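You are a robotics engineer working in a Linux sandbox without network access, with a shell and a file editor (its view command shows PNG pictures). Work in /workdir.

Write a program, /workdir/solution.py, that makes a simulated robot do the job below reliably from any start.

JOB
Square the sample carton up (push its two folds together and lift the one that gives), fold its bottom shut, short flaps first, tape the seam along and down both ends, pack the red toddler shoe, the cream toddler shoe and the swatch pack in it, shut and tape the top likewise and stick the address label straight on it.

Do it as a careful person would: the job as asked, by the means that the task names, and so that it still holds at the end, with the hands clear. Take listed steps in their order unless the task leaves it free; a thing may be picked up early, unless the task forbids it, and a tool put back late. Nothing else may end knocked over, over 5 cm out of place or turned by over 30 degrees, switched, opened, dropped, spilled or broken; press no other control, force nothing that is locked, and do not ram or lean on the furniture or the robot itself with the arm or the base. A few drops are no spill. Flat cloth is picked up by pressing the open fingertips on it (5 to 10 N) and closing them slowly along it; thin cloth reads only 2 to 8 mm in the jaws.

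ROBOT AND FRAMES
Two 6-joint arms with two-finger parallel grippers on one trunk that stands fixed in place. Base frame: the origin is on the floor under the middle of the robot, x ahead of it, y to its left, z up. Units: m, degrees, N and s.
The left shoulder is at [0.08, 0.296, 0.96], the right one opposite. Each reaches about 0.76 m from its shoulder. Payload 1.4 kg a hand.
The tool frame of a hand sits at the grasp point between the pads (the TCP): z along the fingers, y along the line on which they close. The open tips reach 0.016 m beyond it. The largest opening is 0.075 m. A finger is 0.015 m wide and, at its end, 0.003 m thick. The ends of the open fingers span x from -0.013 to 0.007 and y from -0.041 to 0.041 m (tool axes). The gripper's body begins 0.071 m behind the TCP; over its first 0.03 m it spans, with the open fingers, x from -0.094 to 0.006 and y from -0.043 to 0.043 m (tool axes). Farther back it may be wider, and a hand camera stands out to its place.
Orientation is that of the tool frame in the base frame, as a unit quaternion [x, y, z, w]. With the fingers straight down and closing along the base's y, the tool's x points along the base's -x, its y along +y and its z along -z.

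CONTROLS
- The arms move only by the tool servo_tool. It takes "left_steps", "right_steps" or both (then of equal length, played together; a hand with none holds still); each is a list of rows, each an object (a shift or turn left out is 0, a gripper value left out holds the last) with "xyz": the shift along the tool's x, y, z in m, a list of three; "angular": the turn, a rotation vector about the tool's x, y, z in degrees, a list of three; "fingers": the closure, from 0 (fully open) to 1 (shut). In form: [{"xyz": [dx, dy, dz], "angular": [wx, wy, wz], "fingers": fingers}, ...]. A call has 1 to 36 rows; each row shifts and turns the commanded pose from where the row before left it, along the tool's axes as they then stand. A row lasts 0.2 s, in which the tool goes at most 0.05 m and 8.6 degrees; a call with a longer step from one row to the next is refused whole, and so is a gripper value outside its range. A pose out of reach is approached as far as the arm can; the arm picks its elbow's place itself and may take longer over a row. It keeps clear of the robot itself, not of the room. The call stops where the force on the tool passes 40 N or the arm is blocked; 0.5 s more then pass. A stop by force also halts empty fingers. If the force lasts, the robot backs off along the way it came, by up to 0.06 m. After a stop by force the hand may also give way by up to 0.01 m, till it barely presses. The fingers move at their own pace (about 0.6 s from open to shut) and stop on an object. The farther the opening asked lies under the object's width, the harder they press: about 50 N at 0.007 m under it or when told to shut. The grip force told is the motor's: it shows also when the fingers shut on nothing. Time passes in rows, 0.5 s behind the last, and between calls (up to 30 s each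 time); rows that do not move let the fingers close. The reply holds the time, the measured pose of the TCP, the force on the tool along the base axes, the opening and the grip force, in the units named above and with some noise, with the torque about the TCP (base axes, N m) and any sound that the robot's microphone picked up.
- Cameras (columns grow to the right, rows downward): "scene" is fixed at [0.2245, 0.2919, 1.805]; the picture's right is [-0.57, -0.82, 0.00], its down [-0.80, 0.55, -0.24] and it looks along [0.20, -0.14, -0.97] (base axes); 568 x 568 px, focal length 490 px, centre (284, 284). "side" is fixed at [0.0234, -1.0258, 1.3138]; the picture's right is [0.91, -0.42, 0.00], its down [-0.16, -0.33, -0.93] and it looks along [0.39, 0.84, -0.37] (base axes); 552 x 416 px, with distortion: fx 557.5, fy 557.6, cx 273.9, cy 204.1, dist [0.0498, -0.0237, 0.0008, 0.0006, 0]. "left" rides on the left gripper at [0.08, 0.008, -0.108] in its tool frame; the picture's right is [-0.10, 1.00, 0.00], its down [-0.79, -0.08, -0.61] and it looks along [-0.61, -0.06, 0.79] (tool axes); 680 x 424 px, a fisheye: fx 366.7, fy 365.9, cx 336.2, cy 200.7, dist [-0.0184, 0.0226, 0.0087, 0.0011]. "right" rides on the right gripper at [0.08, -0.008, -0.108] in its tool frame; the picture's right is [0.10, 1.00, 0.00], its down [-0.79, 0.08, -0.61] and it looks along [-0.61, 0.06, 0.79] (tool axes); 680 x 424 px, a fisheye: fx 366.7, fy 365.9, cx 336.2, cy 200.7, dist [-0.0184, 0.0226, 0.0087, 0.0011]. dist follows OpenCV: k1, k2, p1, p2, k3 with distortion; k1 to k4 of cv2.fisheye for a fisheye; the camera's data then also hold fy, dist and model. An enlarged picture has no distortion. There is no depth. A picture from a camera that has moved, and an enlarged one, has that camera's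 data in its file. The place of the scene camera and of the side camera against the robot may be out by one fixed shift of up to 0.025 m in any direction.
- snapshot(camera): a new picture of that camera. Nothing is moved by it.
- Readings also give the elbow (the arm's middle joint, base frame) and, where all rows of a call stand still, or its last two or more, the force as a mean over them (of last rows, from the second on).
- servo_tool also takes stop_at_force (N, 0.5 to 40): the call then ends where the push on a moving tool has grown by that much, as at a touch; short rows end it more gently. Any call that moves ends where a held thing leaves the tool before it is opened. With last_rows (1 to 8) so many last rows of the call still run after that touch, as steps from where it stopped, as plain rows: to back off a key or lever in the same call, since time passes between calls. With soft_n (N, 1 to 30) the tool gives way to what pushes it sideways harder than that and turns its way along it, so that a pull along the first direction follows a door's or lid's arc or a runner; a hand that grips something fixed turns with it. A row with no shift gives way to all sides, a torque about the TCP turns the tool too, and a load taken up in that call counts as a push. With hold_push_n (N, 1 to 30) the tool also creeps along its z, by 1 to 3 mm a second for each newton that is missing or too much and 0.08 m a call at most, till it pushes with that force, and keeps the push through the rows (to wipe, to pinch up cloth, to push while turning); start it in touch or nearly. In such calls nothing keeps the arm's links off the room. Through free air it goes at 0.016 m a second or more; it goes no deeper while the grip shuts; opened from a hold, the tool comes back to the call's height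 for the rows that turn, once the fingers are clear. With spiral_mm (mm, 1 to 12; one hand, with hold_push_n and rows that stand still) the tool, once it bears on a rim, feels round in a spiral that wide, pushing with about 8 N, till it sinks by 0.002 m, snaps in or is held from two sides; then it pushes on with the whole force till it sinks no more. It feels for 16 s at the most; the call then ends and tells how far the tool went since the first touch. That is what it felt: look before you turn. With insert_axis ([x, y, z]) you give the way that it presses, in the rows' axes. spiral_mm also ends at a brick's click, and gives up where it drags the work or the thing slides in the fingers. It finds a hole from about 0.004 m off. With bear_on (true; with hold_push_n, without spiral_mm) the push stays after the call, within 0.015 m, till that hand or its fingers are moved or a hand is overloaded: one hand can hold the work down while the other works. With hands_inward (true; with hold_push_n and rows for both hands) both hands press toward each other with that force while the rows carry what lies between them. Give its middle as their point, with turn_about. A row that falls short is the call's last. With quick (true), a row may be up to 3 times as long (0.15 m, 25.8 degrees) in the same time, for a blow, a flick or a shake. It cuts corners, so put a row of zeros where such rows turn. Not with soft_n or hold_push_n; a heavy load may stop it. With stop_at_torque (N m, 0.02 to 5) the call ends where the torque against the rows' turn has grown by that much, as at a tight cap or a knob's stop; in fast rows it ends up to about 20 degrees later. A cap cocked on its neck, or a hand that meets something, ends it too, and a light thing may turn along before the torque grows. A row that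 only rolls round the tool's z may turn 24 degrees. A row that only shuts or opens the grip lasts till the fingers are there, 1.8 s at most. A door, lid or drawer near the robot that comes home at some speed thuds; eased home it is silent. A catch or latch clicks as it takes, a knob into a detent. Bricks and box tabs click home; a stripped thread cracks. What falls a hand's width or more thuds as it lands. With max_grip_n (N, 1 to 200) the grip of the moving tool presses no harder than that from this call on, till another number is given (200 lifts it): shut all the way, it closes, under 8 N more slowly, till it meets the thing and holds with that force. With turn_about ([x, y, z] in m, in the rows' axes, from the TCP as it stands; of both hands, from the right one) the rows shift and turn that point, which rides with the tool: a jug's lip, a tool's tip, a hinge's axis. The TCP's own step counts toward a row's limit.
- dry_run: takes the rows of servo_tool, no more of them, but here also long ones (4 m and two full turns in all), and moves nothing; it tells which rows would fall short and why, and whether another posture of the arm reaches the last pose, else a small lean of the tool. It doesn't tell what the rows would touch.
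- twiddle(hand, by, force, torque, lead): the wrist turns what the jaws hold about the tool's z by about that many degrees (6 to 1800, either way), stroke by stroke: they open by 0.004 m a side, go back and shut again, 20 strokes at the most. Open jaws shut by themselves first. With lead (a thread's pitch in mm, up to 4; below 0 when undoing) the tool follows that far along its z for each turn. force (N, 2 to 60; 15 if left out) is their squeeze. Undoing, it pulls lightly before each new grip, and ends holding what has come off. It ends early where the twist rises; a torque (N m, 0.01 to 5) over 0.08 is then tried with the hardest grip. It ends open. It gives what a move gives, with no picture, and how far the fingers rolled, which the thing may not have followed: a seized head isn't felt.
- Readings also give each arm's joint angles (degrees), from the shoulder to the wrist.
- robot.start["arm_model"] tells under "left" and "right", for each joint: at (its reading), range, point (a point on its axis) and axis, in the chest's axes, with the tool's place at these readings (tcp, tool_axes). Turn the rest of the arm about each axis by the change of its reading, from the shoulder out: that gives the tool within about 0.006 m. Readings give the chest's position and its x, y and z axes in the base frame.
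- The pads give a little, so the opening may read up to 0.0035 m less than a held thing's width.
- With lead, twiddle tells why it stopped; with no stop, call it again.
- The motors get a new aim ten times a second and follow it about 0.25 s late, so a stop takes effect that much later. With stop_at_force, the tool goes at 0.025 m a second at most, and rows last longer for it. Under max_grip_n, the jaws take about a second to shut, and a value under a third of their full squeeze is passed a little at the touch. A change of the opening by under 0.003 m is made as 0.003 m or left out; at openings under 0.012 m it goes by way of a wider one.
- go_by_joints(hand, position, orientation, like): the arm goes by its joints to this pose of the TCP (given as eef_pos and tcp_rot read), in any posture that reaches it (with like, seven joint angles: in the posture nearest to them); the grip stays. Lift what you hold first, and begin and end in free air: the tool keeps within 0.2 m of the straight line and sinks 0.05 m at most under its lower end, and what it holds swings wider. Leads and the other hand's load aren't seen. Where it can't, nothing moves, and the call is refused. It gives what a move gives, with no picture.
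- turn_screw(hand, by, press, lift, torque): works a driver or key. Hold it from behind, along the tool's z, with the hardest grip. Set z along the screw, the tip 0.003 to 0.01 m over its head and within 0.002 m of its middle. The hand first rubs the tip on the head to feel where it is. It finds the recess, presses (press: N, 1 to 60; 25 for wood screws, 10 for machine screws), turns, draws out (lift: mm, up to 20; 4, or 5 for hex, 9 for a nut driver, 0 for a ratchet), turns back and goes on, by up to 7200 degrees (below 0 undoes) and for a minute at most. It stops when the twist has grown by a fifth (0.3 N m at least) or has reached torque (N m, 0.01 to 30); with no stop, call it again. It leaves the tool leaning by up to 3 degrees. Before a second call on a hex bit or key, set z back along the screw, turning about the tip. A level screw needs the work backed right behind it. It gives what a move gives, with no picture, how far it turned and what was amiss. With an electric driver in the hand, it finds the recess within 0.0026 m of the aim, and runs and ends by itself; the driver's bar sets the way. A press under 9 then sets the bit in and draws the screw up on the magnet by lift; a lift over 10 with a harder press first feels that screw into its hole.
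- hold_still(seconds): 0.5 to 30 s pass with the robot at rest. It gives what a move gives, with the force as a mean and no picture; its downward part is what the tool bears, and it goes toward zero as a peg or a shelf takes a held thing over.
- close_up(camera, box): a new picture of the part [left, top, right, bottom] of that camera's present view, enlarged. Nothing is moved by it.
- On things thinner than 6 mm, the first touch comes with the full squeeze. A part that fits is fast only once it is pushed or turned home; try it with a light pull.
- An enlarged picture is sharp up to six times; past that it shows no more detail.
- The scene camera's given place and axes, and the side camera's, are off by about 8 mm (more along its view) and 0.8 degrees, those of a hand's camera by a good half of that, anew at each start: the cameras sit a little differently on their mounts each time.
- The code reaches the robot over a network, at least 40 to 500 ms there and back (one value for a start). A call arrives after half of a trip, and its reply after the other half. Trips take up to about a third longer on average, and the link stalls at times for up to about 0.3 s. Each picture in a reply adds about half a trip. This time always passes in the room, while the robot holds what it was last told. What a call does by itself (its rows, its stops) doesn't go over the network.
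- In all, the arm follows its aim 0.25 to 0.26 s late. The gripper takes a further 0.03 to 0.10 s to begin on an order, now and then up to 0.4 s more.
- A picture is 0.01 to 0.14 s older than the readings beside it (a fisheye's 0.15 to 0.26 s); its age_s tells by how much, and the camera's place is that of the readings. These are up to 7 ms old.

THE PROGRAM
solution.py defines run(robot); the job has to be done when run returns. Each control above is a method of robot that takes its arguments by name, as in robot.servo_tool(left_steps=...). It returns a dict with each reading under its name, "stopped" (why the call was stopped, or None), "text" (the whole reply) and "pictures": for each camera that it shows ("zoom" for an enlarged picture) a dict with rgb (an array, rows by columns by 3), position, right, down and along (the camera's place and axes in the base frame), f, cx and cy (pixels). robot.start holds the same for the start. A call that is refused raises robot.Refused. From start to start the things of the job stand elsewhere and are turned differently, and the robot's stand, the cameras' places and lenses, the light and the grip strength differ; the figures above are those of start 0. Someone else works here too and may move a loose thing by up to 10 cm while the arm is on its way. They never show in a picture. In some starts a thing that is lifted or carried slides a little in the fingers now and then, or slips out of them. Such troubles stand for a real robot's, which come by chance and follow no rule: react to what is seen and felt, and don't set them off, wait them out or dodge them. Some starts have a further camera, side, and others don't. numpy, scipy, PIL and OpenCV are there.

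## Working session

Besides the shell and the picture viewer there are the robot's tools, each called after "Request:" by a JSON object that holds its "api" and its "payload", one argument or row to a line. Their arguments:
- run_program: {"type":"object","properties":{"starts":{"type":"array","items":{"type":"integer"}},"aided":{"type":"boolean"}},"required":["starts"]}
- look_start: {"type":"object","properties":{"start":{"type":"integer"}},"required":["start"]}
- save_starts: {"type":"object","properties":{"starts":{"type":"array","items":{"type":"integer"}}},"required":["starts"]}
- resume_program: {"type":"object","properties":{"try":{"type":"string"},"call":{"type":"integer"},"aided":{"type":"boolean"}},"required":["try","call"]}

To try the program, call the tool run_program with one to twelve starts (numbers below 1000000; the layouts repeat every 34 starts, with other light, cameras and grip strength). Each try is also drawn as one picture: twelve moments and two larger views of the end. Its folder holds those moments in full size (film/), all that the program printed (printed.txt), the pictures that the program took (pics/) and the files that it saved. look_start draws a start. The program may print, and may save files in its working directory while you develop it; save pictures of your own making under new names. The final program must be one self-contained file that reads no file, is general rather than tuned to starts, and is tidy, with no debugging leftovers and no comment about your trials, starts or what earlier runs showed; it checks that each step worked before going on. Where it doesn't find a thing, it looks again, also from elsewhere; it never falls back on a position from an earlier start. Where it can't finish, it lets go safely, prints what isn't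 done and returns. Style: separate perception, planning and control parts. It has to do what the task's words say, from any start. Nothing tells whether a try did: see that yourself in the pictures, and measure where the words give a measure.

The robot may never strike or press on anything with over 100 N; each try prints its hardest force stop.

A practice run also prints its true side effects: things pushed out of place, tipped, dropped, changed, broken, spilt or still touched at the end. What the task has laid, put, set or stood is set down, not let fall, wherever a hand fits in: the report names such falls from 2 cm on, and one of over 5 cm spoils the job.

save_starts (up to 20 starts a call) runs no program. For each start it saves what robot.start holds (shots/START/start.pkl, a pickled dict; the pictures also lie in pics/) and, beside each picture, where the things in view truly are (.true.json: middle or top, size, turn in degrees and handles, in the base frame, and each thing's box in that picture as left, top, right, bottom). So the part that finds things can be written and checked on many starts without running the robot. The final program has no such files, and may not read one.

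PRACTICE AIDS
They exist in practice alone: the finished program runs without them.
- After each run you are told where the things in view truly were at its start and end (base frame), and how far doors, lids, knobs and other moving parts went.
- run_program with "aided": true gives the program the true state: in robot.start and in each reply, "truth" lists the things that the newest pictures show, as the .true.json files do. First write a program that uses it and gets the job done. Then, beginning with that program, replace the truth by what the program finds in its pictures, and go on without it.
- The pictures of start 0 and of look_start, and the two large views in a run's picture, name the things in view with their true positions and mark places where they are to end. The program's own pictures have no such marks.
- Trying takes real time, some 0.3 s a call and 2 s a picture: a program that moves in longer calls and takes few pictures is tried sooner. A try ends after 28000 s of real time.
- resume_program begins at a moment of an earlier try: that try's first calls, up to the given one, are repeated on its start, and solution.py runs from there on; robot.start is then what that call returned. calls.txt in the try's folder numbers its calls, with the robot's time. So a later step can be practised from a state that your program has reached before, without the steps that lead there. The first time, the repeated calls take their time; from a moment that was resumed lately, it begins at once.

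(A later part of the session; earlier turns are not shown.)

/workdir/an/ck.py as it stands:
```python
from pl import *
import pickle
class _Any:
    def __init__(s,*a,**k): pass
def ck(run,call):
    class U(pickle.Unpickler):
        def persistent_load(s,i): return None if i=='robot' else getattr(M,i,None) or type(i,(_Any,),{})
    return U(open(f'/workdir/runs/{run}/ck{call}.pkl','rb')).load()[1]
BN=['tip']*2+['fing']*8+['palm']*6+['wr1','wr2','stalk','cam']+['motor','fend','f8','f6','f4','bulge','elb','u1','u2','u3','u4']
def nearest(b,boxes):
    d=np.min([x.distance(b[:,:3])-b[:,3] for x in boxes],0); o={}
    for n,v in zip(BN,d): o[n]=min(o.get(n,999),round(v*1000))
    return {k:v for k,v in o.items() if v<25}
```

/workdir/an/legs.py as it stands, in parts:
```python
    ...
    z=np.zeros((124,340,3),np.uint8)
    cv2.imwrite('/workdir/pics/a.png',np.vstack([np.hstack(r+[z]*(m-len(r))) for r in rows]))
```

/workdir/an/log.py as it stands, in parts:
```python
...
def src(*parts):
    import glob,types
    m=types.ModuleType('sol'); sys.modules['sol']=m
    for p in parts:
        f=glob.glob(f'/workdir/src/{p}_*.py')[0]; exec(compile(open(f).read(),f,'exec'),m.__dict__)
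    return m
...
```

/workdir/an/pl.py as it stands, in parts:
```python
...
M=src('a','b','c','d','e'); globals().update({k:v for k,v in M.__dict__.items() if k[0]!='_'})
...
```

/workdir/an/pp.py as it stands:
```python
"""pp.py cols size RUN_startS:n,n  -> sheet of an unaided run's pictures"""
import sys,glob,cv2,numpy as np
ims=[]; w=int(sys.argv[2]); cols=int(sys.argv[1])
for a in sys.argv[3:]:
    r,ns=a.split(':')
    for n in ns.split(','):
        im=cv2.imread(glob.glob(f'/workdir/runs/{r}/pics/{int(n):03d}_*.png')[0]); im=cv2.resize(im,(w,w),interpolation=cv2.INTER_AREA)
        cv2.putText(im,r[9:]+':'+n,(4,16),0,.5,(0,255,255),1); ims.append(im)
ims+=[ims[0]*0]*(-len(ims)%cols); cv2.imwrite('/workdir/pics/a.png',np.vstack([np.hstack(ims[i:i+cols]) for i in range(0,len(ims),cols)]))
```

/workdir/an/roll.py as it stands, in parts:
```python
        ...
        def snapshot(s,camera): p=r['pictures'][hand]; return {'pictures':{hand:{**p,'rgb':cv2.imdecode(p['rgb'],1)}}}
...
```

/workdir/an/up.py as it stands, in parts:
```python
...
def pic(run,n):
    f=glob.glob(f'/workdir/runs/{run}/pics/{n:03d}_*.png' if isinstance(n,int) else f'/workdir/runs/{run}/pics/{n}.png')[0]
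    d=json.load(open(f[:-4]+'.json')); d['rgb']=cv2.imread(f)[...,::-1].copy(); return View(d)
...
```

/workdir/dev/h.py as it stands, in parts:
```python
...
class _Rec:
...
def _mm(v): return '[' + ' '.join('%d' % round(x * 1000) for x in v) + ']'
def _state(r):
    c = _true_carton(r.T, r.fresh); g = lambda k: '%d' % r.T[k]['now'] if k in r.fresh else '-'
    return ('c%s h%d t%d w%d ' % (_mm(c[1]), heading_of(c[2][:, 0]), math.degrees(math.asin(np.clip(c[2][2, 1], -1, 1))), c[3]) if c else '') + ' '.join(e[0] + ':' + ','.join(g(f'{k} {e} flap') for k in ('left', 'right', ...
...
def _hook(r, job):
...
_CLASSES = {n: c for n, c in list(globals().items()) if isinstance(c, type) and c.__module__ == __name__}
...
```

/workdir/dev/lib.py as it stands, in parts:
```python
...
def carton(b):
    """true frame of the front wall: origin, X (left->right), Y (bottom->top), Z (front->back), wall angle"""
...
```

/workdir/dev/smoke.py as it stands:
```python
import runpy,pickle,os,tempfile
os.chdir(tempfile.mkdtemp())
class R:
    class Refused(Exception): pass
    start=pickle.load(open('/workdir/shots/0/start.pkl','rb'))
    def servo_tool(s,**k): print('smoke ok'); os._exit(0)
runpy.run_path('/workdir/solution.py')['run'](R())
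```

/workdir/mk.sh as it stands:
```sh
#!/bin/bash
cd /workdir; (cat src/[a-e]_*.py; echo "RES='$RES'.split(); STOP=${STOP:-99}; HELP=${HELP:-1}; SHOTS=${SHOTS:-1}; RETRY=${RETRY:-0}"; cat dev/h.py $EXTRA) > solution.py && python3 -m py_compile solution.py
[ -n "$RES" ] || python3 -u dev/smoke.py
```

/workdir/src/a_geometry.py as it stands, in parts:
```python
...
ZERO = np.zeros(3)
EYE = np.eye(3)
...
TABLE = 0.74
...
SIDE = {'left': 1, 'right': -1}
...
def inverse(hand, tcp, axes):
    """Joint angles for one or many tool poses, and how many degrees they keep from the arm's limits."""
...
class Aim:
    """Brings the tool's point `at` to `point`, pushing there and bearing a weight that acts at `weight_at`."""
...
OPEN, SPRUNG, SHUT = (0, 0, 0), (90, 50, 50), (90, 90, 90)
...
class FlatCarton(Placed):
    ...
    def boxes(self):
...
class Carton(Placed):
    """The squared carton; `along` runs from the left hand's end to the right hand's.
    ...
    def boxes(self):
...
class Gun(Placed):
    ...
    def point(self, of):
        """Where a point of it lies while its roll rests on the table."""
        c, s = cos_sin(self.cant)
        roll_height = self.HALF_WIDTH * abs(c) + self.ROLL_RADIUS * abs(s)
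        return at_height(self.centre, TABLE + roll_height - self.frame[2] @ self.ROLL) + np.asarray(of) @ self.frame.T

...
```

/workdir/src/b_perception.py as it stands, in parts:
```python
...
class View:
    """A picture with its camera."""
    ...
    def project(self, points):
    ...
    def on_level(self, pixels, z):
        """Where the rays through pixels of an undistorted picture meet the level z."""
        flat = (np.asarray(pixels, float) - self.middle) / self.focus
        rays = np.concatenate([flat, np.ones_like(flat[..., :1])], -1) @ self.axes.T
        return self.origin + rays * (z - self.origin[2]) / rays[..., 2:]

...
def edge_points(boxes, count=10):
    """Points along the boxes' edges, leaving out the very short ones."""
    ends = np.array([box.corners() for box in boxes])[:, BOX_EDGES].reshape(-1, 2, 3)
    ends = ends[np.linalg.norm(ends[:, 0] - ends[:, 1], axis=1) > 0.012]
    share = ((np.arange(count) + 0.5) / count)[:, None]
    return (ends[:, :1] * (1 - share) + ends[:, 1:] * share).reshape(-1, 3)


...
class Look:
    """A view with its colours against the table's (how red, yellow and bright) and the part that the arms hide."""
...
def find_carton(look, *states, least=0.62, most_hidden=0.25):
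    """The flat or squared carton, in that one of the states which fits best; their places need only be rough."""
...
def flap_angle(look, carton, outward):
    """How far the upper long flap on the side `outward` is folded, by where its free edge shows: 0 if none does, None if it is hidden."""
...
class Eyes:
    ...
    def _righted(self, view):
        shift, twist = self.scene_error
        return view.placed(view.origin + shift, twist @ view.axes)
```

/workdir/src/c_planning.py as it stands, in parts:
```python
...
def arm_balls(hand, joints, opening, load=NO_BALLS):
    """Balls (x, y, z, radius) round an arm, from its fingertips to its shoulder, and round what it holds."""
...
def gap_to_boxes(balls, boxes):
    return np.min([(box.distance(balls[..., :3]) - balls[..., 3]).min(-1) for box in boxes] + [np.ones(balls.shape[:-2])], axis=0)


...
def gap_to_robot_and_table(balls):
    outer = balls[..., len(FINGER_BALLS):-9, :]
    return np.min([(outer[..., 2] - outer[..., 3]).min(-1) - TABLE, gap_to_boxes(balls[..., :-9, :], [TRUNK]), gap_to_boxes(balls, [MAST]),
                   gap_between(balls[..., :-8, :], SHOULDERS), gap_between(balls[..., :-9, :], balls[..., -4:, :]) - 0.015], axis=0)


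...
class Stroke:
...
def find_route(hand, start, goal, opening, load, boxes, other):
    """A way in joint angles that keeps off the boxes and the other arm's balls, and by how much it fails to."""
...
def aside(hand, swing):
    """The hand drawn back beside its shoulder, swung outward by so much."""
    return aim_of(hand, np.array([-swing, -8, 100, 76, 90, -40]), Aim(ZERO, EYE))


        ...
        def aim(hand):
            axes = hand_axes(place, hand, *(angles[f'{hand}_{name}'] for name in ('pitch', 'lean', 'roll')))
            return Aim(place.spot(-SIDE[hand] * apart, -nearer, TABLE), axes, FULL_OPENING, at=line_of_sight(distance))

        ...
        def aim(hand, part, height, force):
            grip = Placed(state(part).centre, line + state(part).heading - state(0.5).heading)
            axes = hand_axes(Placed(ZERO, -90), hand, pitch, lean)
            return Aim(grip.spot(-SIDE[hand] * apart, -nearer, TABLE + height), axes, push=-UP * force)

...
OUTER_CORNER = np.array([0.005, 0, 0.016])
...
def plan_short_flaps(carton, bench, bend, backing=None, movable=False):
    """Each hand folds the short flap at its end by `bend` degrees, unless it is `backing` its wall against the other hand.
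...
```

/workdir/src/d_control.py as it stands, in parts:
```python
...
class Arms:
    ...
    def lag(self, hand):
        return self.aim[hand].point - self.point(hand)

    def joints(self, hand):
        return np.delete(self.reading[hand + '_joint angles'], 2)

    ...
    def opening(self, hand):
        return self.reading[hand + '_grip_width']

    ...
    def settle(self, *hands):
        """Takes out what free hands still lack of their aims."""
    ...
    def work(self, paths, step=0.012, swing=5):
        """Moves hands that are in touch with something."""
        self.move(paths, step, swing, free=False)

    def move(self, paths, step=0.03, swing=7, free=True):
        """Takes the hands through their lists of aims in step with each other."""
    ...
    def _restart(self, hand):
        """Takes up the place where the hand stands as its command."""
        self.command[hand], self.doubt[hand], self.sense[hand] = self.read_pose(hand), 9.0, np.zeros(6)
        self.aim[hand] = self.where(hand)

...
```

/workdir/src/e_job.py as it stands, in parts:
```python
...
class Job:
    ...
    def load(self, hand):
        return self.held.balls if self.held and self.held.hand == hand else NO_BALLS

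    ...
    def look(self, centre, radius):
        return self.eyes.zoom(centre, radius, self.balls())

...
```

```bash
cd /workdir/an && cat pl.py && cat > t1.py <<'E'
from pl import *
m=src('a','b','c','d','e')
from ck import *
j=ck('094_start183',388); b=j.bench
c=M.Carton(np.array([.401,-.057,TABLE]),-72.,j.carton.upper,j.carton.lower); print(j.carton, b.things)
for back in (None,'left','right'):
    s=M.plan_short_flaps(c,b,110,back); print(back,s.strain)
    for sw in (45,55):
        W={}
        for h in SIDE:
            g=s.phases['come'][h][0]; a=M.aside(h,sw)
            W[h],f=M.find_route(h,inverse(h,a.tcp,a.axes)[0],inverse(h,g.tcp,g.axes)[0],.075,M.NO_BALLS,b.boxes()+c.boxes(),M.NO_BALLS)
            B=M.arm_balls(h,W[h],.075)
            print(sw,h,'fail',f,'robot',(M.gap_to_robot_and_table(B)[::3]*1000).round(),'box',(M.gap_to_boxes(B,b.boxes()+c.boxes())[::3]*1000).round()); print(W[h][::10].round())
E
python3 t1.py
```

```text
import os; os.environ['OMP_NUM_THREADS']=os.environ['OPENBLAS_NUM_THREADS']='1'
from log import *
import json,time
M=src('a','b','c','d','e'); globals().update({k:v for k,v in M.__dict__.items() if k[0]!='_'})
LAY=json.load(open('/workdir/an/layouts.json'))
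def layout(s):
    d=LAY[str(s)]; P=lambda C,k,o=0:C(np.array(d[k][0]),d[k][1]+o)
    return P(FlatCarton,'flat'),Bench(tuple(d['edge']),{'gun':P(Gun,'red tape gun'),'label':P(Label,'address label',-90),'red shoe':P(Shoe,'red shoe'),'cream shoe':P(Shoe,'cream shoe'),'swatch pack':P(Swatch,'swatch pack')})
_tune=M.tune
def tune2(build,place,bench,movable=False,but=(),**r):
    last={}
    def b2(p,**v): last.update(v); return build(p,**v)
    s=_tune(b2,place,bench,movable,but,**r); s.values={k:round(float(v),3 if abs(v)<1.01 else 0) for k,v in last.items()}; s.values.update(getattr(build,'keywords',{})); s.bench=bench; s.but=but; return s
M.tune=tune2
_rep=M.replace
def rep2(o,**k):
    n=_rep(o,**k)
    if hasattr(o,'values'): n.values,n.bench,n.but=o.values,o.bench,o.but
    return n
M.replace=rep2
def explain(s,lim=.6):
    names=[n for n,p in s.phases.items() for i in range(max(len(x) for x in p.values()))]; out=[]; arms=[]
    def add(tag,v):
        if v.max()>lim: out.append('%s@%s %.1f'%(tag,names[v.argmax()],v.max()))
    for h,t in s.tracks().items():
        q,sl=inverse(h,np.array([a.tcp for a in t]),np.array([a.axes for a in t])); b=arm_balls(h,q,[a.opening for a in t]); i=sl.argmin()
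        m=np.minimum(q[i]-JOINT_LOW,JOINT_HIGH-q[i]); add(h[0]+':'+('q%d=%d'%(m.argmin()+1,q[i][m.argmin()]) if m.min()<=sl[i]+1e-6 else 'reach'),1-sl/JOINT_MARGIN)
        for n,th in s.bench.things.items():
            if n not in s.but: add(h[0]+':'+n,1-gap_to_boxes(b,th.boxes())/CLEARANCE)
        add(h[0]+':back',1-gap_to_boxes(b,s.bench.boxes()[:1])/CLEARANCE); add(h[0]+':work',1-(gap_to_boxes(b[:,s.bare:],s.work)+s.snug)/CLEARANCE); add(h[0]+':rt',1-gap_to_robot_and_table(b)/CLEARANCE)
        arms.append(arm_balls(h,q,[a.opening for a in t],s.load if h=='left' else NO_BALLS))
    if len(arms)==2: add('arms',1-(gap_between(*arms)-.004)/CLEARANCE)
    out+=['gap%d %.1f'%(i,1-g/CLEARANCE) for i,g in enumerate(s.gaps) if 1-g/CLEARANCE>lim]
    return ' '.join(out)
def pl(p): return '(%.2f %.2f %d)'%(*p.centre[:2],p.heading)
def show(s,v=False): return '%.1f %s %s'%(s.strain,explain(s),s.values if v else '')
def pmap(f,L):
    import multiprocessing as mp
    with mp.Pool(2) as p:
        for r in p.imap(f,L): print(r,flush=True)
Carton(centre=array([ 0.3842, -0.0319,  0.74  ]), heading=np.float64(-67.49981198680328), upper=(0, 0, 0), lower=(90, 90, 90), lying=False, shear=0.0) {'gun': Gun(centre=array([0.4198, 0.231 , 0.74  ]), heading=np.float64(11.76780965111676), cant=0, pitch=0), 'label': Label(centre=array([ 0.5242, -0.3417,  0.815 ]), heading=np.float64(156.0940094598945))}
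None 0.562246040637098
45 left fail 0.0 robot [ 99. 108. 114. 122. 129. 126. 125. 126. 129. 130. 127.] box [257. 257. 257. 225. 194. 169. 150. 138. 111.  77.  46.]
[[-45.  -8. 100.  76.  90. -40.]
 [-23.  -6. 109.  59.  80. -41.]
 [ -0.  -4. 118.  42.  70. -41.]
 [ 22.  -2. 127.  25.  60. -42.]]
45 right fail 0.0 robot [ 99. 116. 135. 153. 164. 168. 171. 173. 175. 172. 170.] box [271. 271. 257. 235. 208. 173. 147. 130. 107.  78.  46.]
[[ -45.   -8.  100.   76.   90.  -40.]
 [ -30.    8.   90.   79.   77.  -65.]
 [ -16.   23.   80.   82.   63.  -90.]
 [  -1.   39.   71.   84.   50. -115.]]
55 left fail 0.0 robot [ 99. 108. 114. 122. 130. 127. 126. 126. 129. 130. 127.] box [257. 257. 257. 244. 206. 175. 152. 138. 119.  81.  46.]
[[-55.  -8. 100.  76.  90. -40.]
 [-29.  -6. 109.  59.  80. -41.]
 [ -3.  -4. 118.  42.  70. -41.]
 [ 22.  -2. 127.  25.  60. -42.]]
55 right fail 0.0 robot [ 99. 116. 135. 153. 164. 168. 171. 173. 175. 172. 170.] box [271. 271. 271. 265. 230. 188. 153. 131. 118.  84.  46.]
[[ -55.   -8.  100.   76.   90.  -40.]
 [ -37.    8.   90.   79.   77.  -65.]
 [ -19.   23.   80.   82.   63.  -90.]
 [  -1.   39.   71.   84.   50. -115.]]
left 0.5572238702333598
45 left fail 0.0 robot [ 99. 111. 120. 131. 128. 128. 129. 125. 122. 118. 106.] box [257. 257. 245. 201. 159. 124.  96.  79.  62.  56.  37.]
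[[-45.  -8. 100.  76.  90. -40.]
 [-22.  -3. 113.  52.  80. -40.]
 [  0.   2. 125.  28.  70. -41.]
 [ 23.   7. 138.   3.  61. -41.]]
45 right fail 0.0 robot [ 99. 116. 135. 153. 163. 168. 170. 173. 174. 172. 170.] box [271. 271. 257. 235. 208. 174. 148. 131. 107.  78.  46.]
[[ -45.   -8.  100.   76.   90.  -40.]
 [ -30.    8.   90.   79.   77.  -65.]
 [ -16.   23.   80.   82.   63.  -90.]
 [  -1.   39.   70.   85.   50. -115.]]
55 left fail 0.0 robot [ 99. 111. 120. 131. 130. 129. 124. 122. 121. 118. 106.] box [257. 257. 257. 223. 175. 132.  99.  79.  62.  53.  37.]
[[-55.  -8. 100.  76.  90. -40.]
 [-29.  -3. 113.  52.  80. -40.]
 [ -3.   2. 125.  28.  70. -41.]
 [ 23.   7. 138.   3.  61. -41.]]
55 right fail 0.0 robot [ 99. 116. 135. 153. 163. 168. 170. 173. 174. 172. 170.] box [271. 271. 271. 265. 230. 188. 153. 132. 118.  84.  46.]
[[ -55.   -8.  100.   76.   90.  -40.]
 [ -37.    8.   90.   79.   77.  -65.]
 [ -19.   23.   80.   82.   63.  -90.]
 [  -1.   39.   70.   85.   50. -115.]]
right 0.4057169604081504
45 left fail 0.0 robot [ 99. 109. 115. 122. 130. 128. 128. 129. 132. 130. 127.] box [257. 257. 257. 225. 194. 169. 150. 139. 112.  78.  46.]
[[-45.  -8. 100.  76.  90. -40.]
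 [-23.  -6. 109.  59.  80. -41.]
 [ -0.  -4. 117.  42.  70. -41.]
 [ 22.  -2. 126.  25.  60. -42.]]
45 right fail 0.0 robot [ 99. 118. 138. 158. 167. 170. 173. 175. 177. 142. 106.] box [271. 271. 254. 230. 185. 141. 103.  79.  57.  44.  31.]
[[ -45.   -8.  100.   76.   90.  -40.]
 [ -30.   10.   92.   75.   77.  -65.]
 [ -15.   28.   83.   75.   64.  -89.]
 [  -0.   47.   75.   74.   51. -114.]]
55 left fail 0.0 robot [ 99. 109. 115. 122. 131. 129. 128. 129. 132. 130. 127.] box [257. 257. 257. 244. 207. 176. 153. 139. 120.  82.  46.]
[[-55.  -8. 100.  76.  90. -40.]
 [-29.  -6. 109.  59.  80. -41.]
 [ -4.  -4. 117.  42.  70. -41.]
 [ 22.  -2. 126.  25.  60. -42.]]
55 right fail 0.0 robot [ 99. 118. 138. 158. 167. 170. 173. 175. 177. 142. 106.] box [271. 271. 271. 254. 210. 159. 111.  79.  57.  41.  31.]
[[ -55.   -8.  100.   76.   90.  -40.]
 [ -37.   10.   92.   75.   77.  -65.]
 [ -18.   28.   83.   75.   64.  -89.]
 [  -0.   47.   75.   74.   51. -114.]]
```

```bash
cd /workdir && grep -n "^def \|^class " src/b_perception.py | awk -F'[(:]' '{printf "%s:%s; ", $1, $2}'; echo; awk '/^class Look/,/^def find_flat_carton/' src/b_perception.py | head -230
```

```text
9:class View; 54:def edge_points; 62:def disc; 66:def morph; 70:def blobs; 77:def filled; 82:def hull; 87:def signed_distance; 92:def sample; 96:def outline_of; 103:def table_white; 120:class Look; 182:def nudged; 187:def in_reach; 191:def find_flat_carton; 206:def find_carton; 250:def top_agrees; 263:def taped; 273:def flap_angle; 287:def find_gun; 302:def guns_with_handle; 310:def head_likeness; 327:def find_held_gun; 341:def heel_share; 345:def as_shoe; 363:def find_red_shoe; 373:def find_cream_shoe; 389:def find_overturned_shoe; 401:def find_swatch; 412:def find_label_on_feeder; 433:def find_label_on_carton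; 448:def is_background; 455:def find_table_edge; 464:def find_fingertips; 479:class Calibration; 547:class Eyes; 
class Look:
    """A view with its colours against the table's (how red, yellow and bright) and the part that the arms hide."""

    def __init__(self, view, white, balls=()):
        self.view = view
        self.pixel = (view.origin[2] - TABLE - 0.05) / view.focus[0]
        level = (cv2.GaussianBlur(view.rgb.astype(np.float32), (0, 0), 0.7) + 2) / (white + 2)
        self.red = np.log(level[..., 0] / level[..., 1])
        self.yellow = np.log(level[..., 1] / level[..., 2])
        self.bright = level[..., 1]
        warm = self.red + self.yellow
        self.brown = (warm > 0.27) & (self.red > 0.3 * self.yellow) & (self.red < 1.5 * self.yellow) & (self.bright > 0.045)
        self.card = self.brown & (warm < 0.85) & (self.bright > 0.2)
        self.reddish = (self.red > 0.35) & (self.yellow < 0.35 * self.red)
        self.blue = (self.yellow < -0.2) & (self.red < 0.05)
        self.dark = (self.bright < 0.45) & (np.abs(self.red) + np.abs(self.yellow) < 0.3) | (self.bright < 0.1)
        hidden = np.zeros(self.red.shape, np.uint8)
        for ball in balls:
            centre = np.clip(view.project(ball[:3]), -1e5, 1e5).astype(int)
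            cv2.circle(hidden, tuple(centre.tolist()), int((ball[3] + 0.012) / view.pixel_size(ball[:3])), 1, -1)
        self.hidden = hidden > 0

    def patches(self, mask, z, least=0.0):
        """Each connected part of a mask, with the rectangle that it covers on the level z: (part, place, length, width)."""
        for part in blobs(mask):
            contour = max(cv2.findContours(part.astype(np.uint8), cv2.RETR_EXTERNAL, cv2.CHAIN_APPROX_NONE)[0], key=len)
            points = self.view.on_level(contour[:, 0], z)[:, :2].astype(np.float32)
            if cv2.contourArea(points) < least:
                return
            centre, size, angle = cv2.minAreaRect(points * 1000)
            place = Placed(np.array([centre[0] / 1000, centre[1] / 1000, z]), angle + 90 * (size[1] > size[0]))
            yield part, place, max(size) / 1000, min(size) / 1000

    def clean(self, mask, specks=0.0, gaps=0.0):
        """A mask without specks and gaps up to these radii."""
        if specks:
            mask = morph(mask, cv2.MORPH_OPEN, specks / self.pixel)
        return morph(mask, cv2.MORPH_CLOSE, gaps / self.pixel) if gaps else mask

    def at(self, image, points):
        return sample(image.astype(float), self.view.project(np.array(points)))

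    def fit(self, mask, model, count, reach=0.012):
        """Fits the outline of model(x), a list of boxes, to a mask; gives x and the share of the outline that agrees."""
        distance, x = signed_distance(mask), np.zeros(count + 1)
        size = self.view.pixel_size(model(x)[0].centre)
        for scale in (reach, reach / 3, 0.0015):
            outline = outline_of(self.view, model(x))
            seen = outline & (self.at(self.hidden, edge_points(model(x))) < 0.5)
            if seen.sum() <= 0.45 * outline.sum():
                return x, 0.0

            def misfit(x):
                """The last of x is how many mm the mask spills over the outline."""
                return (self.at(distance, edge_points(model(x))[seen]) * size + x[-1] / 1000) / scale

            x = least_squares(lambda x: np.r_[misfit(x), 0.02 * x, x[-1] * 0.001 / scale], x, loss='cauchy', max_nfev=15, ftol=1e-3).x
        agrees = np.abs(misfit(x)) < 2.2
        slopes = np.array([misfit(x + step) - misfit(x - step) for step in np.eye(count + 1)[:2] * 2])[:, agrees] * 1.5 / 4
        return x, float(agrees.mean()) * (np.linalg.eigvalsh(slopes @ slopes.T)[0] > 3 and abs(x[-1]) < 7)


def nudged(thing, x):
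    """A thing shifted by x[0] and x[1] mm and turned by x[2] degrees."""
    return thing.moved(x[0] / 1000, x[1] / 1000, x[2])


def in_reach(place, farthest=0.78):
    return 0.15 < place.centre[0] < farthest and abs(place.centre[1]) < 0.68


def find_flat_carton(look):
```

```bash
cd /workdir && sed -n 9,52p src/b_perception.py; sed -n 206,285p src/b_perception.py; sed -n 464,589p src/b_perception.py
```

```text
class View:
    """A picture with its camera."""

    def __init__(self, picture):
        self.rgb = np.asarray(picture['rgb'], np.uint8)
        self.origin = np.array(picture['position'], float)
        self.axes = np.column_stack([picture['right'], picture['down'], picture['along']])
        self.focus = np.array([picture['f'], picture.get('fy', picture['f'])], float)
        self.middle = np.array([picture['cx'], picture['cy']], float) - 0.5
        self.fisheye = picture['dist'] if picture.get('model') == 'fisheye' else None

    def placed(self, origin, axes):
        view = copy.copy(self)
        view.origin, view.axes = origin, axes
        return view

    def project(self, points):
        local = (np.asarray(points) - self.origin) @ self.axes
        if self.fisheye is None:
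            return self.middle + self.focus * local[..., :2] / local[..., 2:]
        radius = np.linalg.norm(local[..., :2], axis=-1, keepdims=True) + 1e-9
        angle = np.arctan2(radius, local[..., 2:]).clip(0, 1.4)
        angle = angle * np.polyval([*self.fisheye[::-1], 1], angle ** 2)
        return self.middle + self.focus * local[..., :2] * angle / radius

    def on_level(self, pixels, z):
        """Where the rays through pixels of an undistorted picture meet the level z."""
        flat = (np.asarray(pixels, float) - self.middle) / self.focus
        rays = np.concatenate([flat, np.ones_like(flat[..., :1])], -1) @ self.axes.T
        return self.origin + rays * (z - self.origin[2]) / rays[..., 2:]

    def pixel_size(self, point):
        return np.linalg.norm(point - self.origin, axis=-1) / self.focus[0]

    def shows(self, pixels):
        return ((pixels > 3) & (pixels < np.array(self.rgb.shape[1::-1]) - 4)).all(-1)

    def silhouette(self, boxes):
        image = np.zeros(self.rgb.shape[:2], np.uint8)
        for box in boxes:
            points = self.project(box.corners() if self.fisheye is None else edge_points([box]))
            cv2.fillConvexPoly(image, cv2.convexHull(np.round(points * 16).astype(np.int32)), 1, shift=4)
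        return image > 0

def find_carton(look, *states, least=0.62, most_hidden=0.25):
    """The flat or squared carton, in that one of the states which fits best; their places need only be rough."""
    colour = look.card if isinstance(states[0], FlatCarton) else look.brown
    walled_in = look.clean(filled(look.clean(colour, gaps=0.005)), 0.02)
    mask = look.clean(look.clean(colour | walled_in, gaps=0.001), 0.002, 0.005)
    mask = np.any([part for part, *_ in look.patches(mask, TABLE, 0.003)] or [mask], axis=0)
    bulk = next(blobs(look.clean(next(blobs(mask), mask), 0.03)), None)
    if bulk is None:
        return None

    def middle(image):
        return look.view.on_level(np.argwhere(image).mean(0)[::-1], TABLE + 0.1) if image.any() else ZERO

    def limp(state):
        return isinstance(state, Carton) and state.lower == OPEN and state.upper != SHUT

    def least_card(state):
        """A label may cover a part of the finished carton."""
        return 0.7 if isinstance(state, Carton) and state.lower == state.upper == SHUT else 0.88

    def fit(start):
        def varied(x):
            return replace(nudged(start, x), shear=start.shear + x[3]) if limp(start) else nudged(start, x)

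        x, agreement = look.fit(mask, lambda x: varied(x).boxes(), 3 + limp(start))
        covered = look.view.silhouette(varied(x).boxes())
        likely = (agreement > least and look.hidden[filled(covered)].mean() < most_hidden
                  and (mask | look.dark | look.reddish)[covered & ~look.hidden].mean() > least_card(start) and top_agrees(look, varied(x)))
        return agreement * likely, varied(x)

    def centred(state):
        return state.moved(*(middle(bulk) - middle(filled(look.view.silhouette(state.boxes()))))[:2])

    fits = [fit(state) for state in states]
    starts = [centred(state) for state in states]
    starts += [centred(replace(state, shear=shear)) for state in states if limp(state) for shear in (0, -25) if abs(shear - state.shear) > 12]
    for turned in (0, 15, -15, 35, -35, 60, -60, 90):
        if max(agreement for agreement, _ in fits) > (0.85 if abs(turned) < 30 else 0):
            break
        fits += [fit(start.moved(0, 0, turned)) for start in starts if abs(turned) < 40 or not (limp(start) and start.lying)]
    agreement, carton = max(fits, key=lambda found: found[0])
    return carton if agreement else None


def top_agrees(look, carton):
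    """With one end shut, a lying carton has nearly the outline of a standing one; its top is plain, theirs taped or hollow."""
    if isinstance(carton, FlatCarton) or {carton.upper, carton.lower} != {OPEN, SHUT}:
        return True
    z = TABLE + (WIDTH + 2 * BOARD if carton.lying else HEIGHT + FLAP)
    spots = [carton.spot(along, across, z) for along in np.linspace(-0.11, 0.11, 23) for across in np.linspace(-0.075, 0.04, 6)]
    darker, brighter = np.percentile(look.at(look.bright, spots)[look.at(look.hidden, spots) < 0.5], (15, 85))
    shaded, has_tape = darker < 0.45 * brighter, np.mean(taped(look, carton, z)) > 0.4
    if carton.lying:
        return not shaded and not has_tape
    return has_tape or carton.upper == OPEN


def taped(look, carton, z):
    """For each twelfth of the carton's middle line, from left to right: whether its colour differs from the card's beside it."""
    def colour(along, offsets):
        points = [carton.spot(along + step, offset, z) for step in (-0.003, 0, 0.003) for offset in offsets]
        return np.median([look.at(look.red, points), look.at(look.yellow, points), np.log(look.at(look.bright, points)) / 2], axis=1)

    return [np.linalg.norm(colour(along, (-0.014, -0.008, 0.008, 0.014)) - colour(along, (-0.04, -0.034, 0.034, 0.04))) > 0.05
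            for along in (np.arange(12) - 5.5) * LENGTH / 12]


def flap_angle(look, carton, outward):
    """How far the upper long flap on the side `outward` is folded, by where its free edge shows: 0 if none does, None if it is hidden."""
    spread = np.linspace(-0.46, 0.46, 23)[:, None] * carton.along * LENGTH
    contrasts = {}
    for angle in range(14, 66):
        edge = carton.on_flap(outward, angle, FLAP)[0] + spread
        edge = edge[look.at(look.hidden, edge) < 0.5]
        if len(edge) < 12:
            return None
        sides = [look.at(look.bright, edge + outward * step) for step in (-0.002, 0.002)]
        contrasts[angle] = np.median(np.abs(np.log(sides[0] / sides[1])))
    return max(contrasts, key=contrasts.get) if max(contrasts.values()) > 0.15 else 0

def find_fingertips(looks, camera):
    """The open fingertips in a hand's camera (placed in the tool frame): the top of what is dark in all of its looks."""
    fingers = morph(np.max([look.bright for look in looks], axis=0) < 0.42, cv2.MORPH_OPEN, 1)
    expected = camera.project(Calibration.FINGERTIPS)
    rows, columns = np.nonzero(np.any([part for part in itertools.islice(blobs(fingers), 2) if part[-60:].any()] or [fingers], axis=0))
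    tips = []
    for column, _ in expected:
        near = np.abs(columns - column) < 70
        if not near.any():
            return None
        end = near & (rows < rows[near].min() + 3)
        tips.append((columns[end].mean(), rows[near].min() - 0.5))
    return np.array(tips) if np.abs(tips - expected).max() < 65 else None


class Calibration:
    """Finds the errors of the arms' readings and of the cameras' places from the flat carton's outline in many looks."""
    FINGERTIPS = np.array([[0.005, -0.039, 0.016], [0.005, 0.039, 0.016]])
    FLAT_SPREAD = [0.03, 0.03, 3]
    SCENE_SPREAD = [0.014] * 3 + [0.6] * 3 + [1]
    HAND_SPREAD = [0.45, 0.25, 0.4, 2.3, 1.6, 2.0] + [0.0063] * 3 + [0.003, 0.003, 0.0075] + [0.35] * 3 + [1]

    def __init__(self, flat, scene_look, hand_looks):
        """hand_looks holds for each hand a list of (look, joint angles)."""
        self.start, self.scene_look, self.hand_looks = flat, scene_look, hand_looks
        self.spread = np.array(self.FLAT_SPREAD + self.SCENE_SPREAD + self.HAND_SPREAD * 2)
        self.cameras, self.tips = {}, {}
        for hand, looks in hand_looks.items():
            view, (tcp, axes, _, _) = looks[0][0].view, forward(hand, looks[0][1])
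            self.cameras[hand] = view.placed(axes.T @ (view.origin - tcp), axes.T @ view.axes)
            self.tips[hand] = find_fingertips([look for look, _ in looks], self.cameras[hand])
        self.looks = [scene_look] + [look for hand in SIDE for look, _ in hand_looks[hand]]
        self._unpack(np.zeros(len(self.spread)))
        self.distances = [signed_distance(self._carton_mask(look)) for look in self.looks]

    def _carton_mask(self, look):
        expected = look.view.silhouette(self.start.boxes())
        mask = morph(morph(look.card, cv2.MORPH_OPEN, 3), cv2.MORPH_CLOSE, 5)
        return np.any([part for part in itertools.islice(blobs(mask), 4) if expected[part].mean() > 0.4] or [mask], axis=0)

    def _unpack(self, x):
        flat, scene, *hands = np.split(x * self.spread, (3, 10, 26))
        self.flat = self.start.moved(*flat)
        self.scene_error = scene[:3], from_rotvec(scene[3:6])
        view = self.scene_look.view
        self.views = [view.placed(view.origin + scene[:3], self.scene_error[1] @ view.axes)]
        self.arm_error, self.mount_error, self.tip_misfit, self.spills = {}, {}, [], [scene[6]]
        for hand, values in zip(SIDE, hands):
            offsets, shift, slide, twist, spill = np.split(values, (6, 9, 12, 15))
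            self.spills += [*spill] * len(self.hand_looks[hand])
            self.arm_error[hand] = offsets, shift
            camera = self.cameras[hand]
            camera = camera.placed(camera.origin + camera.axes @ slide, camera.axes @ from_rotvec(twist))
            self.mount_error[hand] = camera.origin - self.cameras[hand].origin, camera.axes @ self.cameras[hand].axes.T
            tcps, frames, _, _ = forward(hand, np.array([joints for _, joints in self.hand_looks[hand]]) + offsets)
            self.views += [camera.placed(tcp + shift + axes @ camera.origin, axes @ camera.axes) for tcp, axes in zip(tcps, frames)]
            if self.tips[hand] is not None:
                self.tip_misfit.append((camera.project(self.FINGERTIPS) - self.tips[hand]).ravel() / 2)

    def solve(self):
        """Sets flat, scene_error, arm_error and mount_error; gives the share of all outlines that agrees."""
        x = np.zeros(len(self.spread))
        covers = [signed_distance(morph(look.dark, cv2.MORPH_OPEN, 5) | look.hidden) for look in self.looks]
        for scale, weight in ((40, 0.05), (20, 0.1), (8, 0.25), (3, 0.4), (1.5, 0.25)):
            points = edge_points(self.flat.boxes())
            chosen = [outline_of(view, self.flat.boxes()) & (sample(cover, view.project(points)) > min(scale, 15) + 3)
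                      for view, cover in zip(self.views, covers)]

            def misfit(x):
                self._unpack(x)
                points = edge_points(self.flat.boxes())
                return np.concatenate([sample(distance, view.project(points[seen])) + spill
                                       for view, distance, spill, seen in zip(self.views, self.distances, self.spills, chosen)])

            def residuals(x):
                off = misfit(x)
                return np.concatenate([weight * off / np.sqrt(1 + (off / scale) ** 2), *self.tip_misfit, x])

            x = least_squares(residuals, x, max_nfev=8, ftol=2e-3).x
            off = misfit(x)
        return float(np.mean(np.abs(off) < 2.5))


class Eyes:
    """Takes the pictures, with the measured errors of the cameras' places taken out."""

    def __init__(self, robot):
        self.robot = robot
        self.scene = View(robot.start['pictures']['scene'])
        self.white = table_white(self.scene)
        self.scene_error = ZERO, EYE
        self.mount_error = {hand: (ZERO, EYE) for hand in SIDE}

    def overview(self, balls):
        self.scene = View(self.robot.snapshot(camera='scene')['pictures']['scene'])
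        self.white = table_white(self.scene)
        return Look(self._righted(self.scene), self.white, balls)

    def zoom(self, centre, radius, balls):
        view = self._righted(self.scene)
        middle, half = view.project(centre), radius / view.pixel_size(centre)
        size = np.array(view.rgb.shape[1::-1])
        box = np.r_[np.clip(middle - half, 0, size - 20), np.clip(middle + half, 20, size)].round().astype(int)
        return Look(self._righted(View(self.robot.close_up(camera='scene', box=box.tolist())['pictures']['zoom'])), self.white, balls)

    def as_read(self, hand):
        """A hand camera's look, from where the readings put it."""
        view = View(self.robot.snapshot(camera=hand)['pictures'][hand])
        return Look(view, table_white(view))

    def hand_view(self, hand, pose, read_pose):
        (tcp, axes), (read_tcp, read_axes), (slide, twist) = pose, read_pose, self.mount_error[hand]
        view = View(self.robot.snapshot(camera=hand)['pictures'][hand])
        return view.placed(tcp + axes @ (read_axes.T @ (view.origin - read_tcp) + slide), axes @ twist @ read_axes.T @ view.axes)

    @staticmethod
    def from_above(view):
        """A hand camera's look, redrawn as if that camera looked straight down."""
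        down = View(dict(rgb=view.rgb, position=view.origin, right=-LEFTWARD, down=-AHEAD, along=-UP, f=420, cx=360, cy=360))
        pixels = view.project(down.on_level(np.indices((720, 720)).T, TABLE))
        down.rgb = cv2.remap(view.rgb, pixels.astype(np.float32), None, cv2.INTER_LINEAR)
        return Look(down, table_white(view))

    def _righted(self, view):
        shift, twist = self.scene_error
        return view.placed(view.origin + shift, twist @ view.axes)
```

```bash
cd /workdir/an && cat > un.py <<'E'
"""looks of an unaided run, with the calibration of a harness run of the same start"""
from pl import *
from ck import *
import glob
def ulook(j,run,n,balls=()):
    f=glob.glob(f'/workdir/runs/{run}/pics/{n:03d}_*.png')[0]; d=json.load(open(f[:-4]+'.json')); d['rgb']=cv2.imread(f)[...,::-1]
    return M.Look(j.eyes._righted(M.View(d)),j.eyes.white,balls)
def draw(look,*cs,size=440):
    im=look.view.rgb[...,::-1].copy()
    for c,col in zip(cs,((0,255,0),(0,0,255),(255,0,0))):
        if c:
            for p in look.view.project(M.edge_points(c.boxes())): cv2.circle(im,tuple(p.round().astype(int).tolist()),1,col,-1)
    return cv2.resize(im,(size,size),interpolation=cv2.INTER_AREA)
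def sheet(ims,cols):
    ims=ims+[ims[0]*0]*(-len(ims)%cols); cv2.imwrite('/workdir/pics/a.png',np.vstack([np.hstack(ims[i:i+cols]) for i in range(0,len(ims),cols)]))
E
cat > t2.py <<'E'
from un import *
j=ck('094_start183',388); ims=[]
c=M.Carton(np.array([.401,-.057,TABLE]),-72.,j.carton.upper,j.carton.lower)
for n in (497,505,513,568):
    l=ulook(j,'093_start183',n); f=M.find_carton(l,c,least=.86); print(n,f)
ims.append(draw(l,f))
import os
k=sorted(int(f[2:-4]) for f in os.listdir('/workdir/runs/094_start185') if f[:2]=='ck')[-1]
j=ck('094_start185',k); print(j.carton)
for n in (445,447,459):
  l=ulook(j,'093_start185',n)
  for up in ((90,0,0),(90,0,53),(90,53,0),(90,53,53),(90,0,30),(90,-10,30)):
    c=M.Carton(np.array([.348,-.067,TABLE]),-75.,up,SHUT); f=M.find_carton(l,c,least=.62); print(n,up,f and (f.centre,f.heading), [bool(M.find_carton(l,c,least=x)) for x in (.5,.7,.8,.86)])
  ims.append(draw(l,M.replace(c,upper=(90,0,31))))
sheet(ims,2)
E
python3 t2.py; grep -n "CAL" ../runs/094_start1*/trace.txt
```

```text
497 Carton(centre=array([ 0.3807, -0.0365,  0.74  ]), heading=np.float64(-67.63552791584047), upper=(0, 0, 0), lower=(90, 90, 90), lying=False, shear=0.0)
505 Carton(centre=array([ 0.3778, -0.0362,  0.74  ]), heading=np.float64(-66.79705207071774), upper=(0, 0, 0), lower=(90, 90, 90), lying=False, shear=0.0)
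513 Carton(centre=array([ 0.3812, -0.0452,  0.74  ]), heading=np.float64(-66.10634561118793), upper=(0, 0, 0), lower=(90, 90, 90), lying=False, shear=0.0)
568 Carton(centre=array([ 0.3942, -0.0492,  0.74  ]), heading=np.float64(-72.95315207691806), upper=(0, 0, 0), lower=(90, 90, 90), lying=False, shear=0.0)
Carton(centre=array([ 0.3654, -0.0594,  0.74  ]), heading=np.float64(-71.32780955610643), upper=(66.0, 0, 0), lower=(90, 90, 90), lying=False, shear=0.0)
445 (90, 0, 0) (array([ 0.3476, -0.072 ,  0.74  ]), np.float64(-74.56725847051014)) [True, True, True, False]
445 (90, 0, 53) (array([ 0.3475, -0.0719,  0.74  ]), np.float64(-74.62479718595102)) [True, True, True, True]
445 (90, 53, 0) (array([ 0.3155, -0.0808,  0.74  ]), np.float64(-74.48178778850017)) [True, False, False, False]
445 (90, 53, 53) None [True, False, False, False]
445 (90, 0, 30) (array([ 0.3474, -0.0717,  0.74  ]), np.float64(-74.43441157160012)) [True, True, True, True]
445 (90, -10, 30) (array([ 0.3487, -0.0715,  0.74  ]), np.float64(-73.93634741781129)) [True, True, False, False]
447 (90, 0, 0) (array([ 0.3476, -0.0718,  0.74  ]), np.float64(-75.08313568372965)) [True, True, True, True]
447 (90, 0, 53) (array([ 0.3475, -0.0717,  0.74  ]), np.float64(-75.07973215495792)) [True, True, True, True]
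447 (90, 53, 0) (array([ 0.3149, -0.0812,  0.74  ]), np.float64(-74.30176490838696)) [True, False, False, False]
447 (90, 53, 53) (array([ 0.3169, -0.0787,  0.74  ]), np.float64(-75.08646819518155)) [True, False, False, False]
447 (90, 0, 30) (array([ 0.3475, -0.0715,  0.74  ]), np.float64(-74.83090257618315)) [True, True, True, True]
447 (90, -10, 30) (array([ 0.3485, -0.0715,  0.74  ]), np.float64(-74.72997587261644)) [True, True, False, False]
459 (90, 0, 0) (array([ 0.348 , -0.0716,  0.74  ]), np.float64(-74.9750283906693)) [True, True, True, True]
459 (90, 0, 53) (array([ 0.3477, -0.0714,  0.74  ]), np.float64(-75.12724045816879)) [True, True, True, True]
459 (90, 53, 0) (array([ 0.3482, -0.0717,  0.74  ]), np.float64(-74.91407858141658)) [True, True, False, False]
459 (90, 53, 53) (array([ 0.3474, -0.0717,  0.74  ]), np.float64(-75.22342542779168)) [True, True, True, False]
459 (90, 0, 30) (array([ 0.3479, -0.0712,  0.74  ]), np.float64(-74.89966108911376)) [True, True, True, True]
459 (90, -10, 30) (array([ 0.3489, -0.0712,  0.74  ]), np.float64(-74.48799351767542)) [True, True, False, False]
../runs/094_start183/trace.txt:31:   CAL 0.87 [-4 -18 -11] {'left': (array([ 0. , -0. , -0. , -0.7,  0.1, -0.7]), '[-5 2 1]'), 'right': (array([-0.1, -0. ,  0. ,  2. ,  1.6, -2. ]), '[7 3 1]')} None
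../runs/094_start185/trace.txt:30:   CAL 0.86 [-11 -2 -12] {'left': (array([-0.5,  0. ,  0.2,  3.3, -1.8,  1.3]), '[11 2 -4]'), 'right': (array([ 0.1, -0.1, -0. , -2.4,  0.1, -3.6]), '[-8 -2 2]')} None
../runs/094_start191/trace.txt:32:   CAL 0.88 [13 4 2] {'left': (array([-0.2,  0.1,  0.4,  4.4,  0.2, -0.2]), '[6 1 -3]'), 'right': (array([ 0.2,  0. ,  0. , -0.7,  0.1, -2.8]), '[-10 -2 0]')} None
```

View /workdir/pics/a.png

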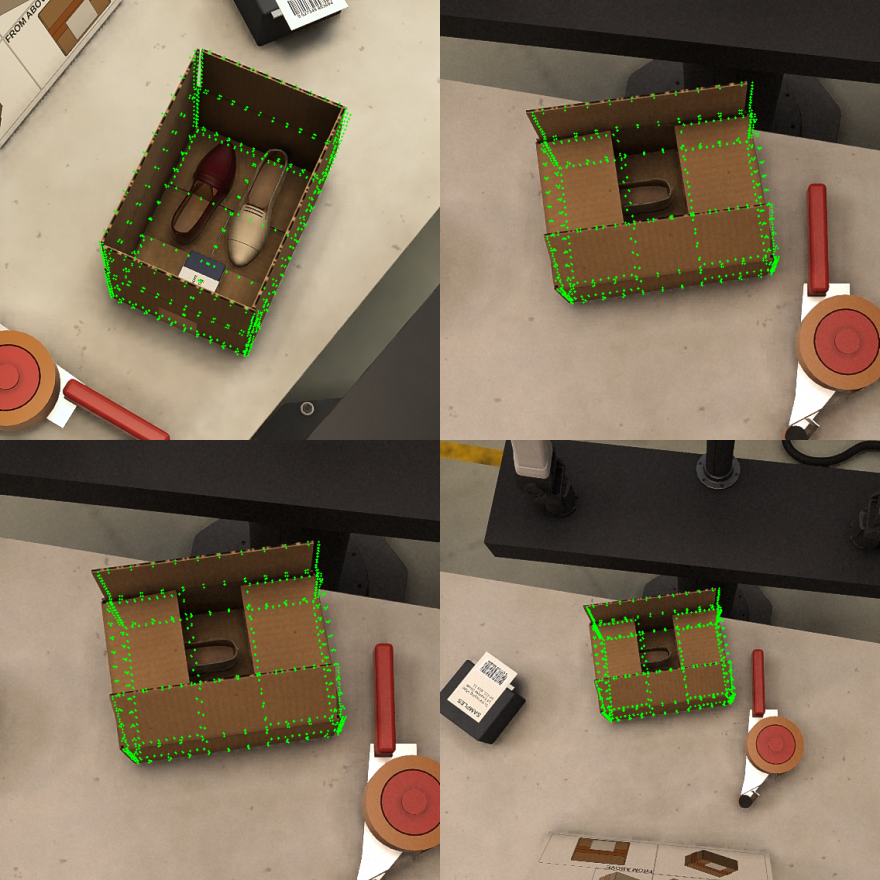

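```bash
cd /workdir/an && cat > t3.py <<'E'
from un import *
import os
k=sorted(int(f[2:-4]) for f in os.listdir('/workdir/runs/094_start185') if f[:2]=='ck')[-1]
j=ck('094_start185',k); R='093_start185'
c=M.find_carton(ulook(j,R,445),M.Carton(np.array([.348,-.067,TABLE]),-75.,(90,0,57),SHUT)); print(c)
l=ulook(j,R,446); a=[M.flap_angle(l,c,w*c.across) for w in (-1,1)]; print(a)
for n,le in ((447,.86),(449,.8),(452,.62)): print(M.find_carton(ulook(j,R,n),M.replace(c,upper=(90,*a)),least=le))
for n in (437,445,446,447,449,452,455):
    l=ulook(j,R,n); print(n,l.view.on_level(np.array(l.view.rgb.shape[1::-1])/2,TABLE+.08))
j=ck('094_start183',388)
for n in (495,497,505,513,520,568):
    l=ulook(j,'093_start183',n); print(n,l.view.on_level(np.array(l.view.rgb.shape[1::-1])/2,TABLE+.08))
E
python3 t3.py; cd ..; awk '/^class Carton/,/^class Gun/' src/a_geometry.py | head -120; sed -n 140,207p src/d_control.py | grep -n -A8 "def _restart"
```

```text
Carton(centre=array([ 0.3475, -0.0719,  0.74  ]), heading=np.float64(-74.59220706777845), upper=(90, 0, 57), lower=(90, 90, 90), lying=False, shear=0.0)
[20, 29]
None
None
None
437 [ 0.3732 -0.0637  0.82  ]
445 [ 0.3685 -0.0631  0.82  ]
446 [ 0.3539 -0.0696  0.82  ]
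447 [ 0.3461 -0.0729  0.82  ]
449 [ 0.3472 -0.0728  0.82  ]
452 [ 0.3475 -0.0725  0.82  ]
455 [ 0.3461 -0.0729  0.82  ]
495 [ 0.3826 -0.0338  0.82  ]
497 [ 0.3834 -0.0349  0.82  ]
505 [ 0.3806 -0.0355  0.82  ]
513 [ 0.3787 -0.0373  0.82  ]
520 [ 0.3808 -0.0317  0.82  ]
568 [ 0.3917 -0.0424  0.82  ]
class Carton(Placed):
    """The squared carton; `along` runs from the left hand's end to the right hand's.

    `upper` and `lower` hold the angles of the (short, near, far) flaps; while the carton lies, `upper` is its near end.
    """
    upper: tuple = OPEN
    lower: tuple = OPEN
    lying: bool = False
    shear: float = 0.0

    @property
    def middle(self):
        if self.lying:
            return at_height(self.centre, TABLE + WIDTH / 2 * cos_sin(self.shear)[0] + BOARD)
        return at_height(self.centre, TABLE + HEIGHT / 2 + (FLAP if self.lower == OPEN else BOARD / 2))

    @property
    def balance_point(self):
        """The empty carton's centre of weight, which lies toward its open end."""
        return self.middle + (-self.across if self.lying else UP) * 0.013 * ((self.upper == OPEN) - (self.lower == OPEN))

    @property
    def rim(self):
        """Height of the upper long flaps' creases."""
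        return self.middle[2] + HEIGHT / 2

    @property
    def top(self):
        return self.rim + BOARD / 2

    def tipped(self):
        """The carton after a quarter turn in which its near side goes up."""
        if self.lying:
            return replace(self, lying=False)
        return replace(self, lying=True, upper=self.lower, lower=self.upper, shear=0.0)

    def flattened(self):
        """The lying carton as it would be if it fell flat."""
        return FlatCarton(self.spot(WIDTH / 2 * (1 + cos_sin(self.shear)[1]), 0, TABLE), self.heading)

    def on_flap(self, outward, angle, radius, gap=0.0):
        """A point over an upper flap, given the way that its wall faces, and the direction that folds the flap."""
        short = abs(outward @ self.along) > 0.5
        c, s = cos_sin(angle)
        crease = at_height(self.centre + outward * (LENGTH if short else WIDTH) / 2, self.rim - BOARD * short)
        folding = -UP * s - outward * c
        return crease + (UP * c - outward * s) * radius - folding * gap, folding

    def hollow(self):
        """The room between the walls and the open flaps."""
        return self.block((-LENGTH / 2, LENGTH / 2), (-WIDTH / 2, WIDTH / 2), 0, self.rim + FLAP - TABLE)

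    def surround(self):
        """Thick walls round the hollow, which no part of a hand can straddle."""
        hollow = self.hollow()
        return [replace(hollow, centre=hollow.centre + sign * way) for sign in (1, -1) for way in (self.along * LENGTH, self.across * WIDTH)]

    def boxes(self):
        side, tube = (UP, -self.across) if self.lying else (self.across, UP)
        side = turn(tube, self.shear) @ side
        panels = []
        for kind, run, size, offset in ((0, side, WIDTH, self.along * (LENGTH + BOARD) / 2),
                                        (1, self.along, LENGTH, side * (WIDTH + BOARD) / 2)):
            crease = HEIGHT / 2 - BOARD * (1 - kind)
            for sign in (1, -1):
                wall = self.middle + sign * offset
                inward = np.cross(tube, run) * (sign if kind == 0 else -sign)
                panels.append(Box(wall, np.column_stack([run, tube, inward]), (size / 2, crease, BOARD / 2)))
                for end, angles in ((tube, self.upper), (-tube, self.lower)):
                    c, s = cos_sin(angles[kind * (1 + (sign > 0))])
                    out = end * c + inward * s
                    panels.append(Box(wall + end * crease + out * FLAP / 2, np.column_stack([run, out, inward * c - end * s]),
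                                      (size / 2 - 0.003, FLAP / 2, BOARD / 2)))
        return panels


# --- The other things ---

@dataclass(frozen=True)
class Gun(Placed):
35:    def _restart(self, hand):
36-        """Takes up the place where the hand stands as its command."""
37-        self.command[hand], self.doubt[hand], self.sense[hand] = self.read_pose(hand), 9.0, np.zeros(6)
38-        self.aim[hand] = self.where(hand)
39-
40-    def _sample(self, paths, step, swing):
41-        fine = {hand: [self.aim[hand]] for hand in paths}
42-        for index in range(max(len(path) for path in paths.values())):
43-            legs = {hand: (fine[hand][-1], path[min(index, len(path) - 1)]) for hand, path in paths.items()}
```

```bash
cd /workdir && cat > dev/x183.py <<'E'
def run(robot):
    global _logf
    _logf = open('trace.txt', 'w'); r = _Rec(robot, 448)
    class U(_pk.Unpickler):
        def persistent_load(s, i): return r if i == 'robot' else _CLASSES[i]
    _, job, _T = U(open('/workdir/runs/094_start183/ck388.pkl', 'rb')).load()
    a = job.arms; a.reading = robot.start
    for h in SIDE: a.aim[h] = Aim(ZERO, EYE, a.opening(h), at=OUTER_CORNER); a._restart(h)
    _hook(r, job)
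    for cam in ('left', 'right', 'scene'): r.snapshot(camera=cam)
    job.carton = c = Carton(np.array([.3807, -.0365, TABLE]), -67.6, OPEN, SHUT); job.look(c.middle, .25)
    s = plan_short_flaps(c, job.bench, 110); print(_state(r))
    for h in SIDE: print(h, a.joints(h), a.opening(h), _mm((a.point(h) - c.centre) @ c.axes), _mm((s.phases['come'][h][-1].point - c.centre) @ c.axes), a.reading[h + '_contact_force'])
    a.move({h: s.phases['come'][h][-1:] for h in SIDE}); a.settle(*SIDE)
    for i in range(9):
        try: a.work({h: s.phases['work'][h][i:i + 1] for h in SIDE})
        except Trouble as e: print(e); break
        finally: print(i, [(_mm(a.lag(h)), a.reading[h + '_contact_force']) for h in SIDE]); job.look(c.middle, .25)
E
EXTRA=dev/x183.py RES="094_start183 388" HELP=0 SHOTS=0 ./mk.sh; python3 an/pp.py 6 220 093_start191:104,116,128,137,154,170,184,198,212,225,241,252,329,344,373,383,394,406,425,446,458,472,484,497,518,531,550,598,612,637
```

```text
(no output)
```

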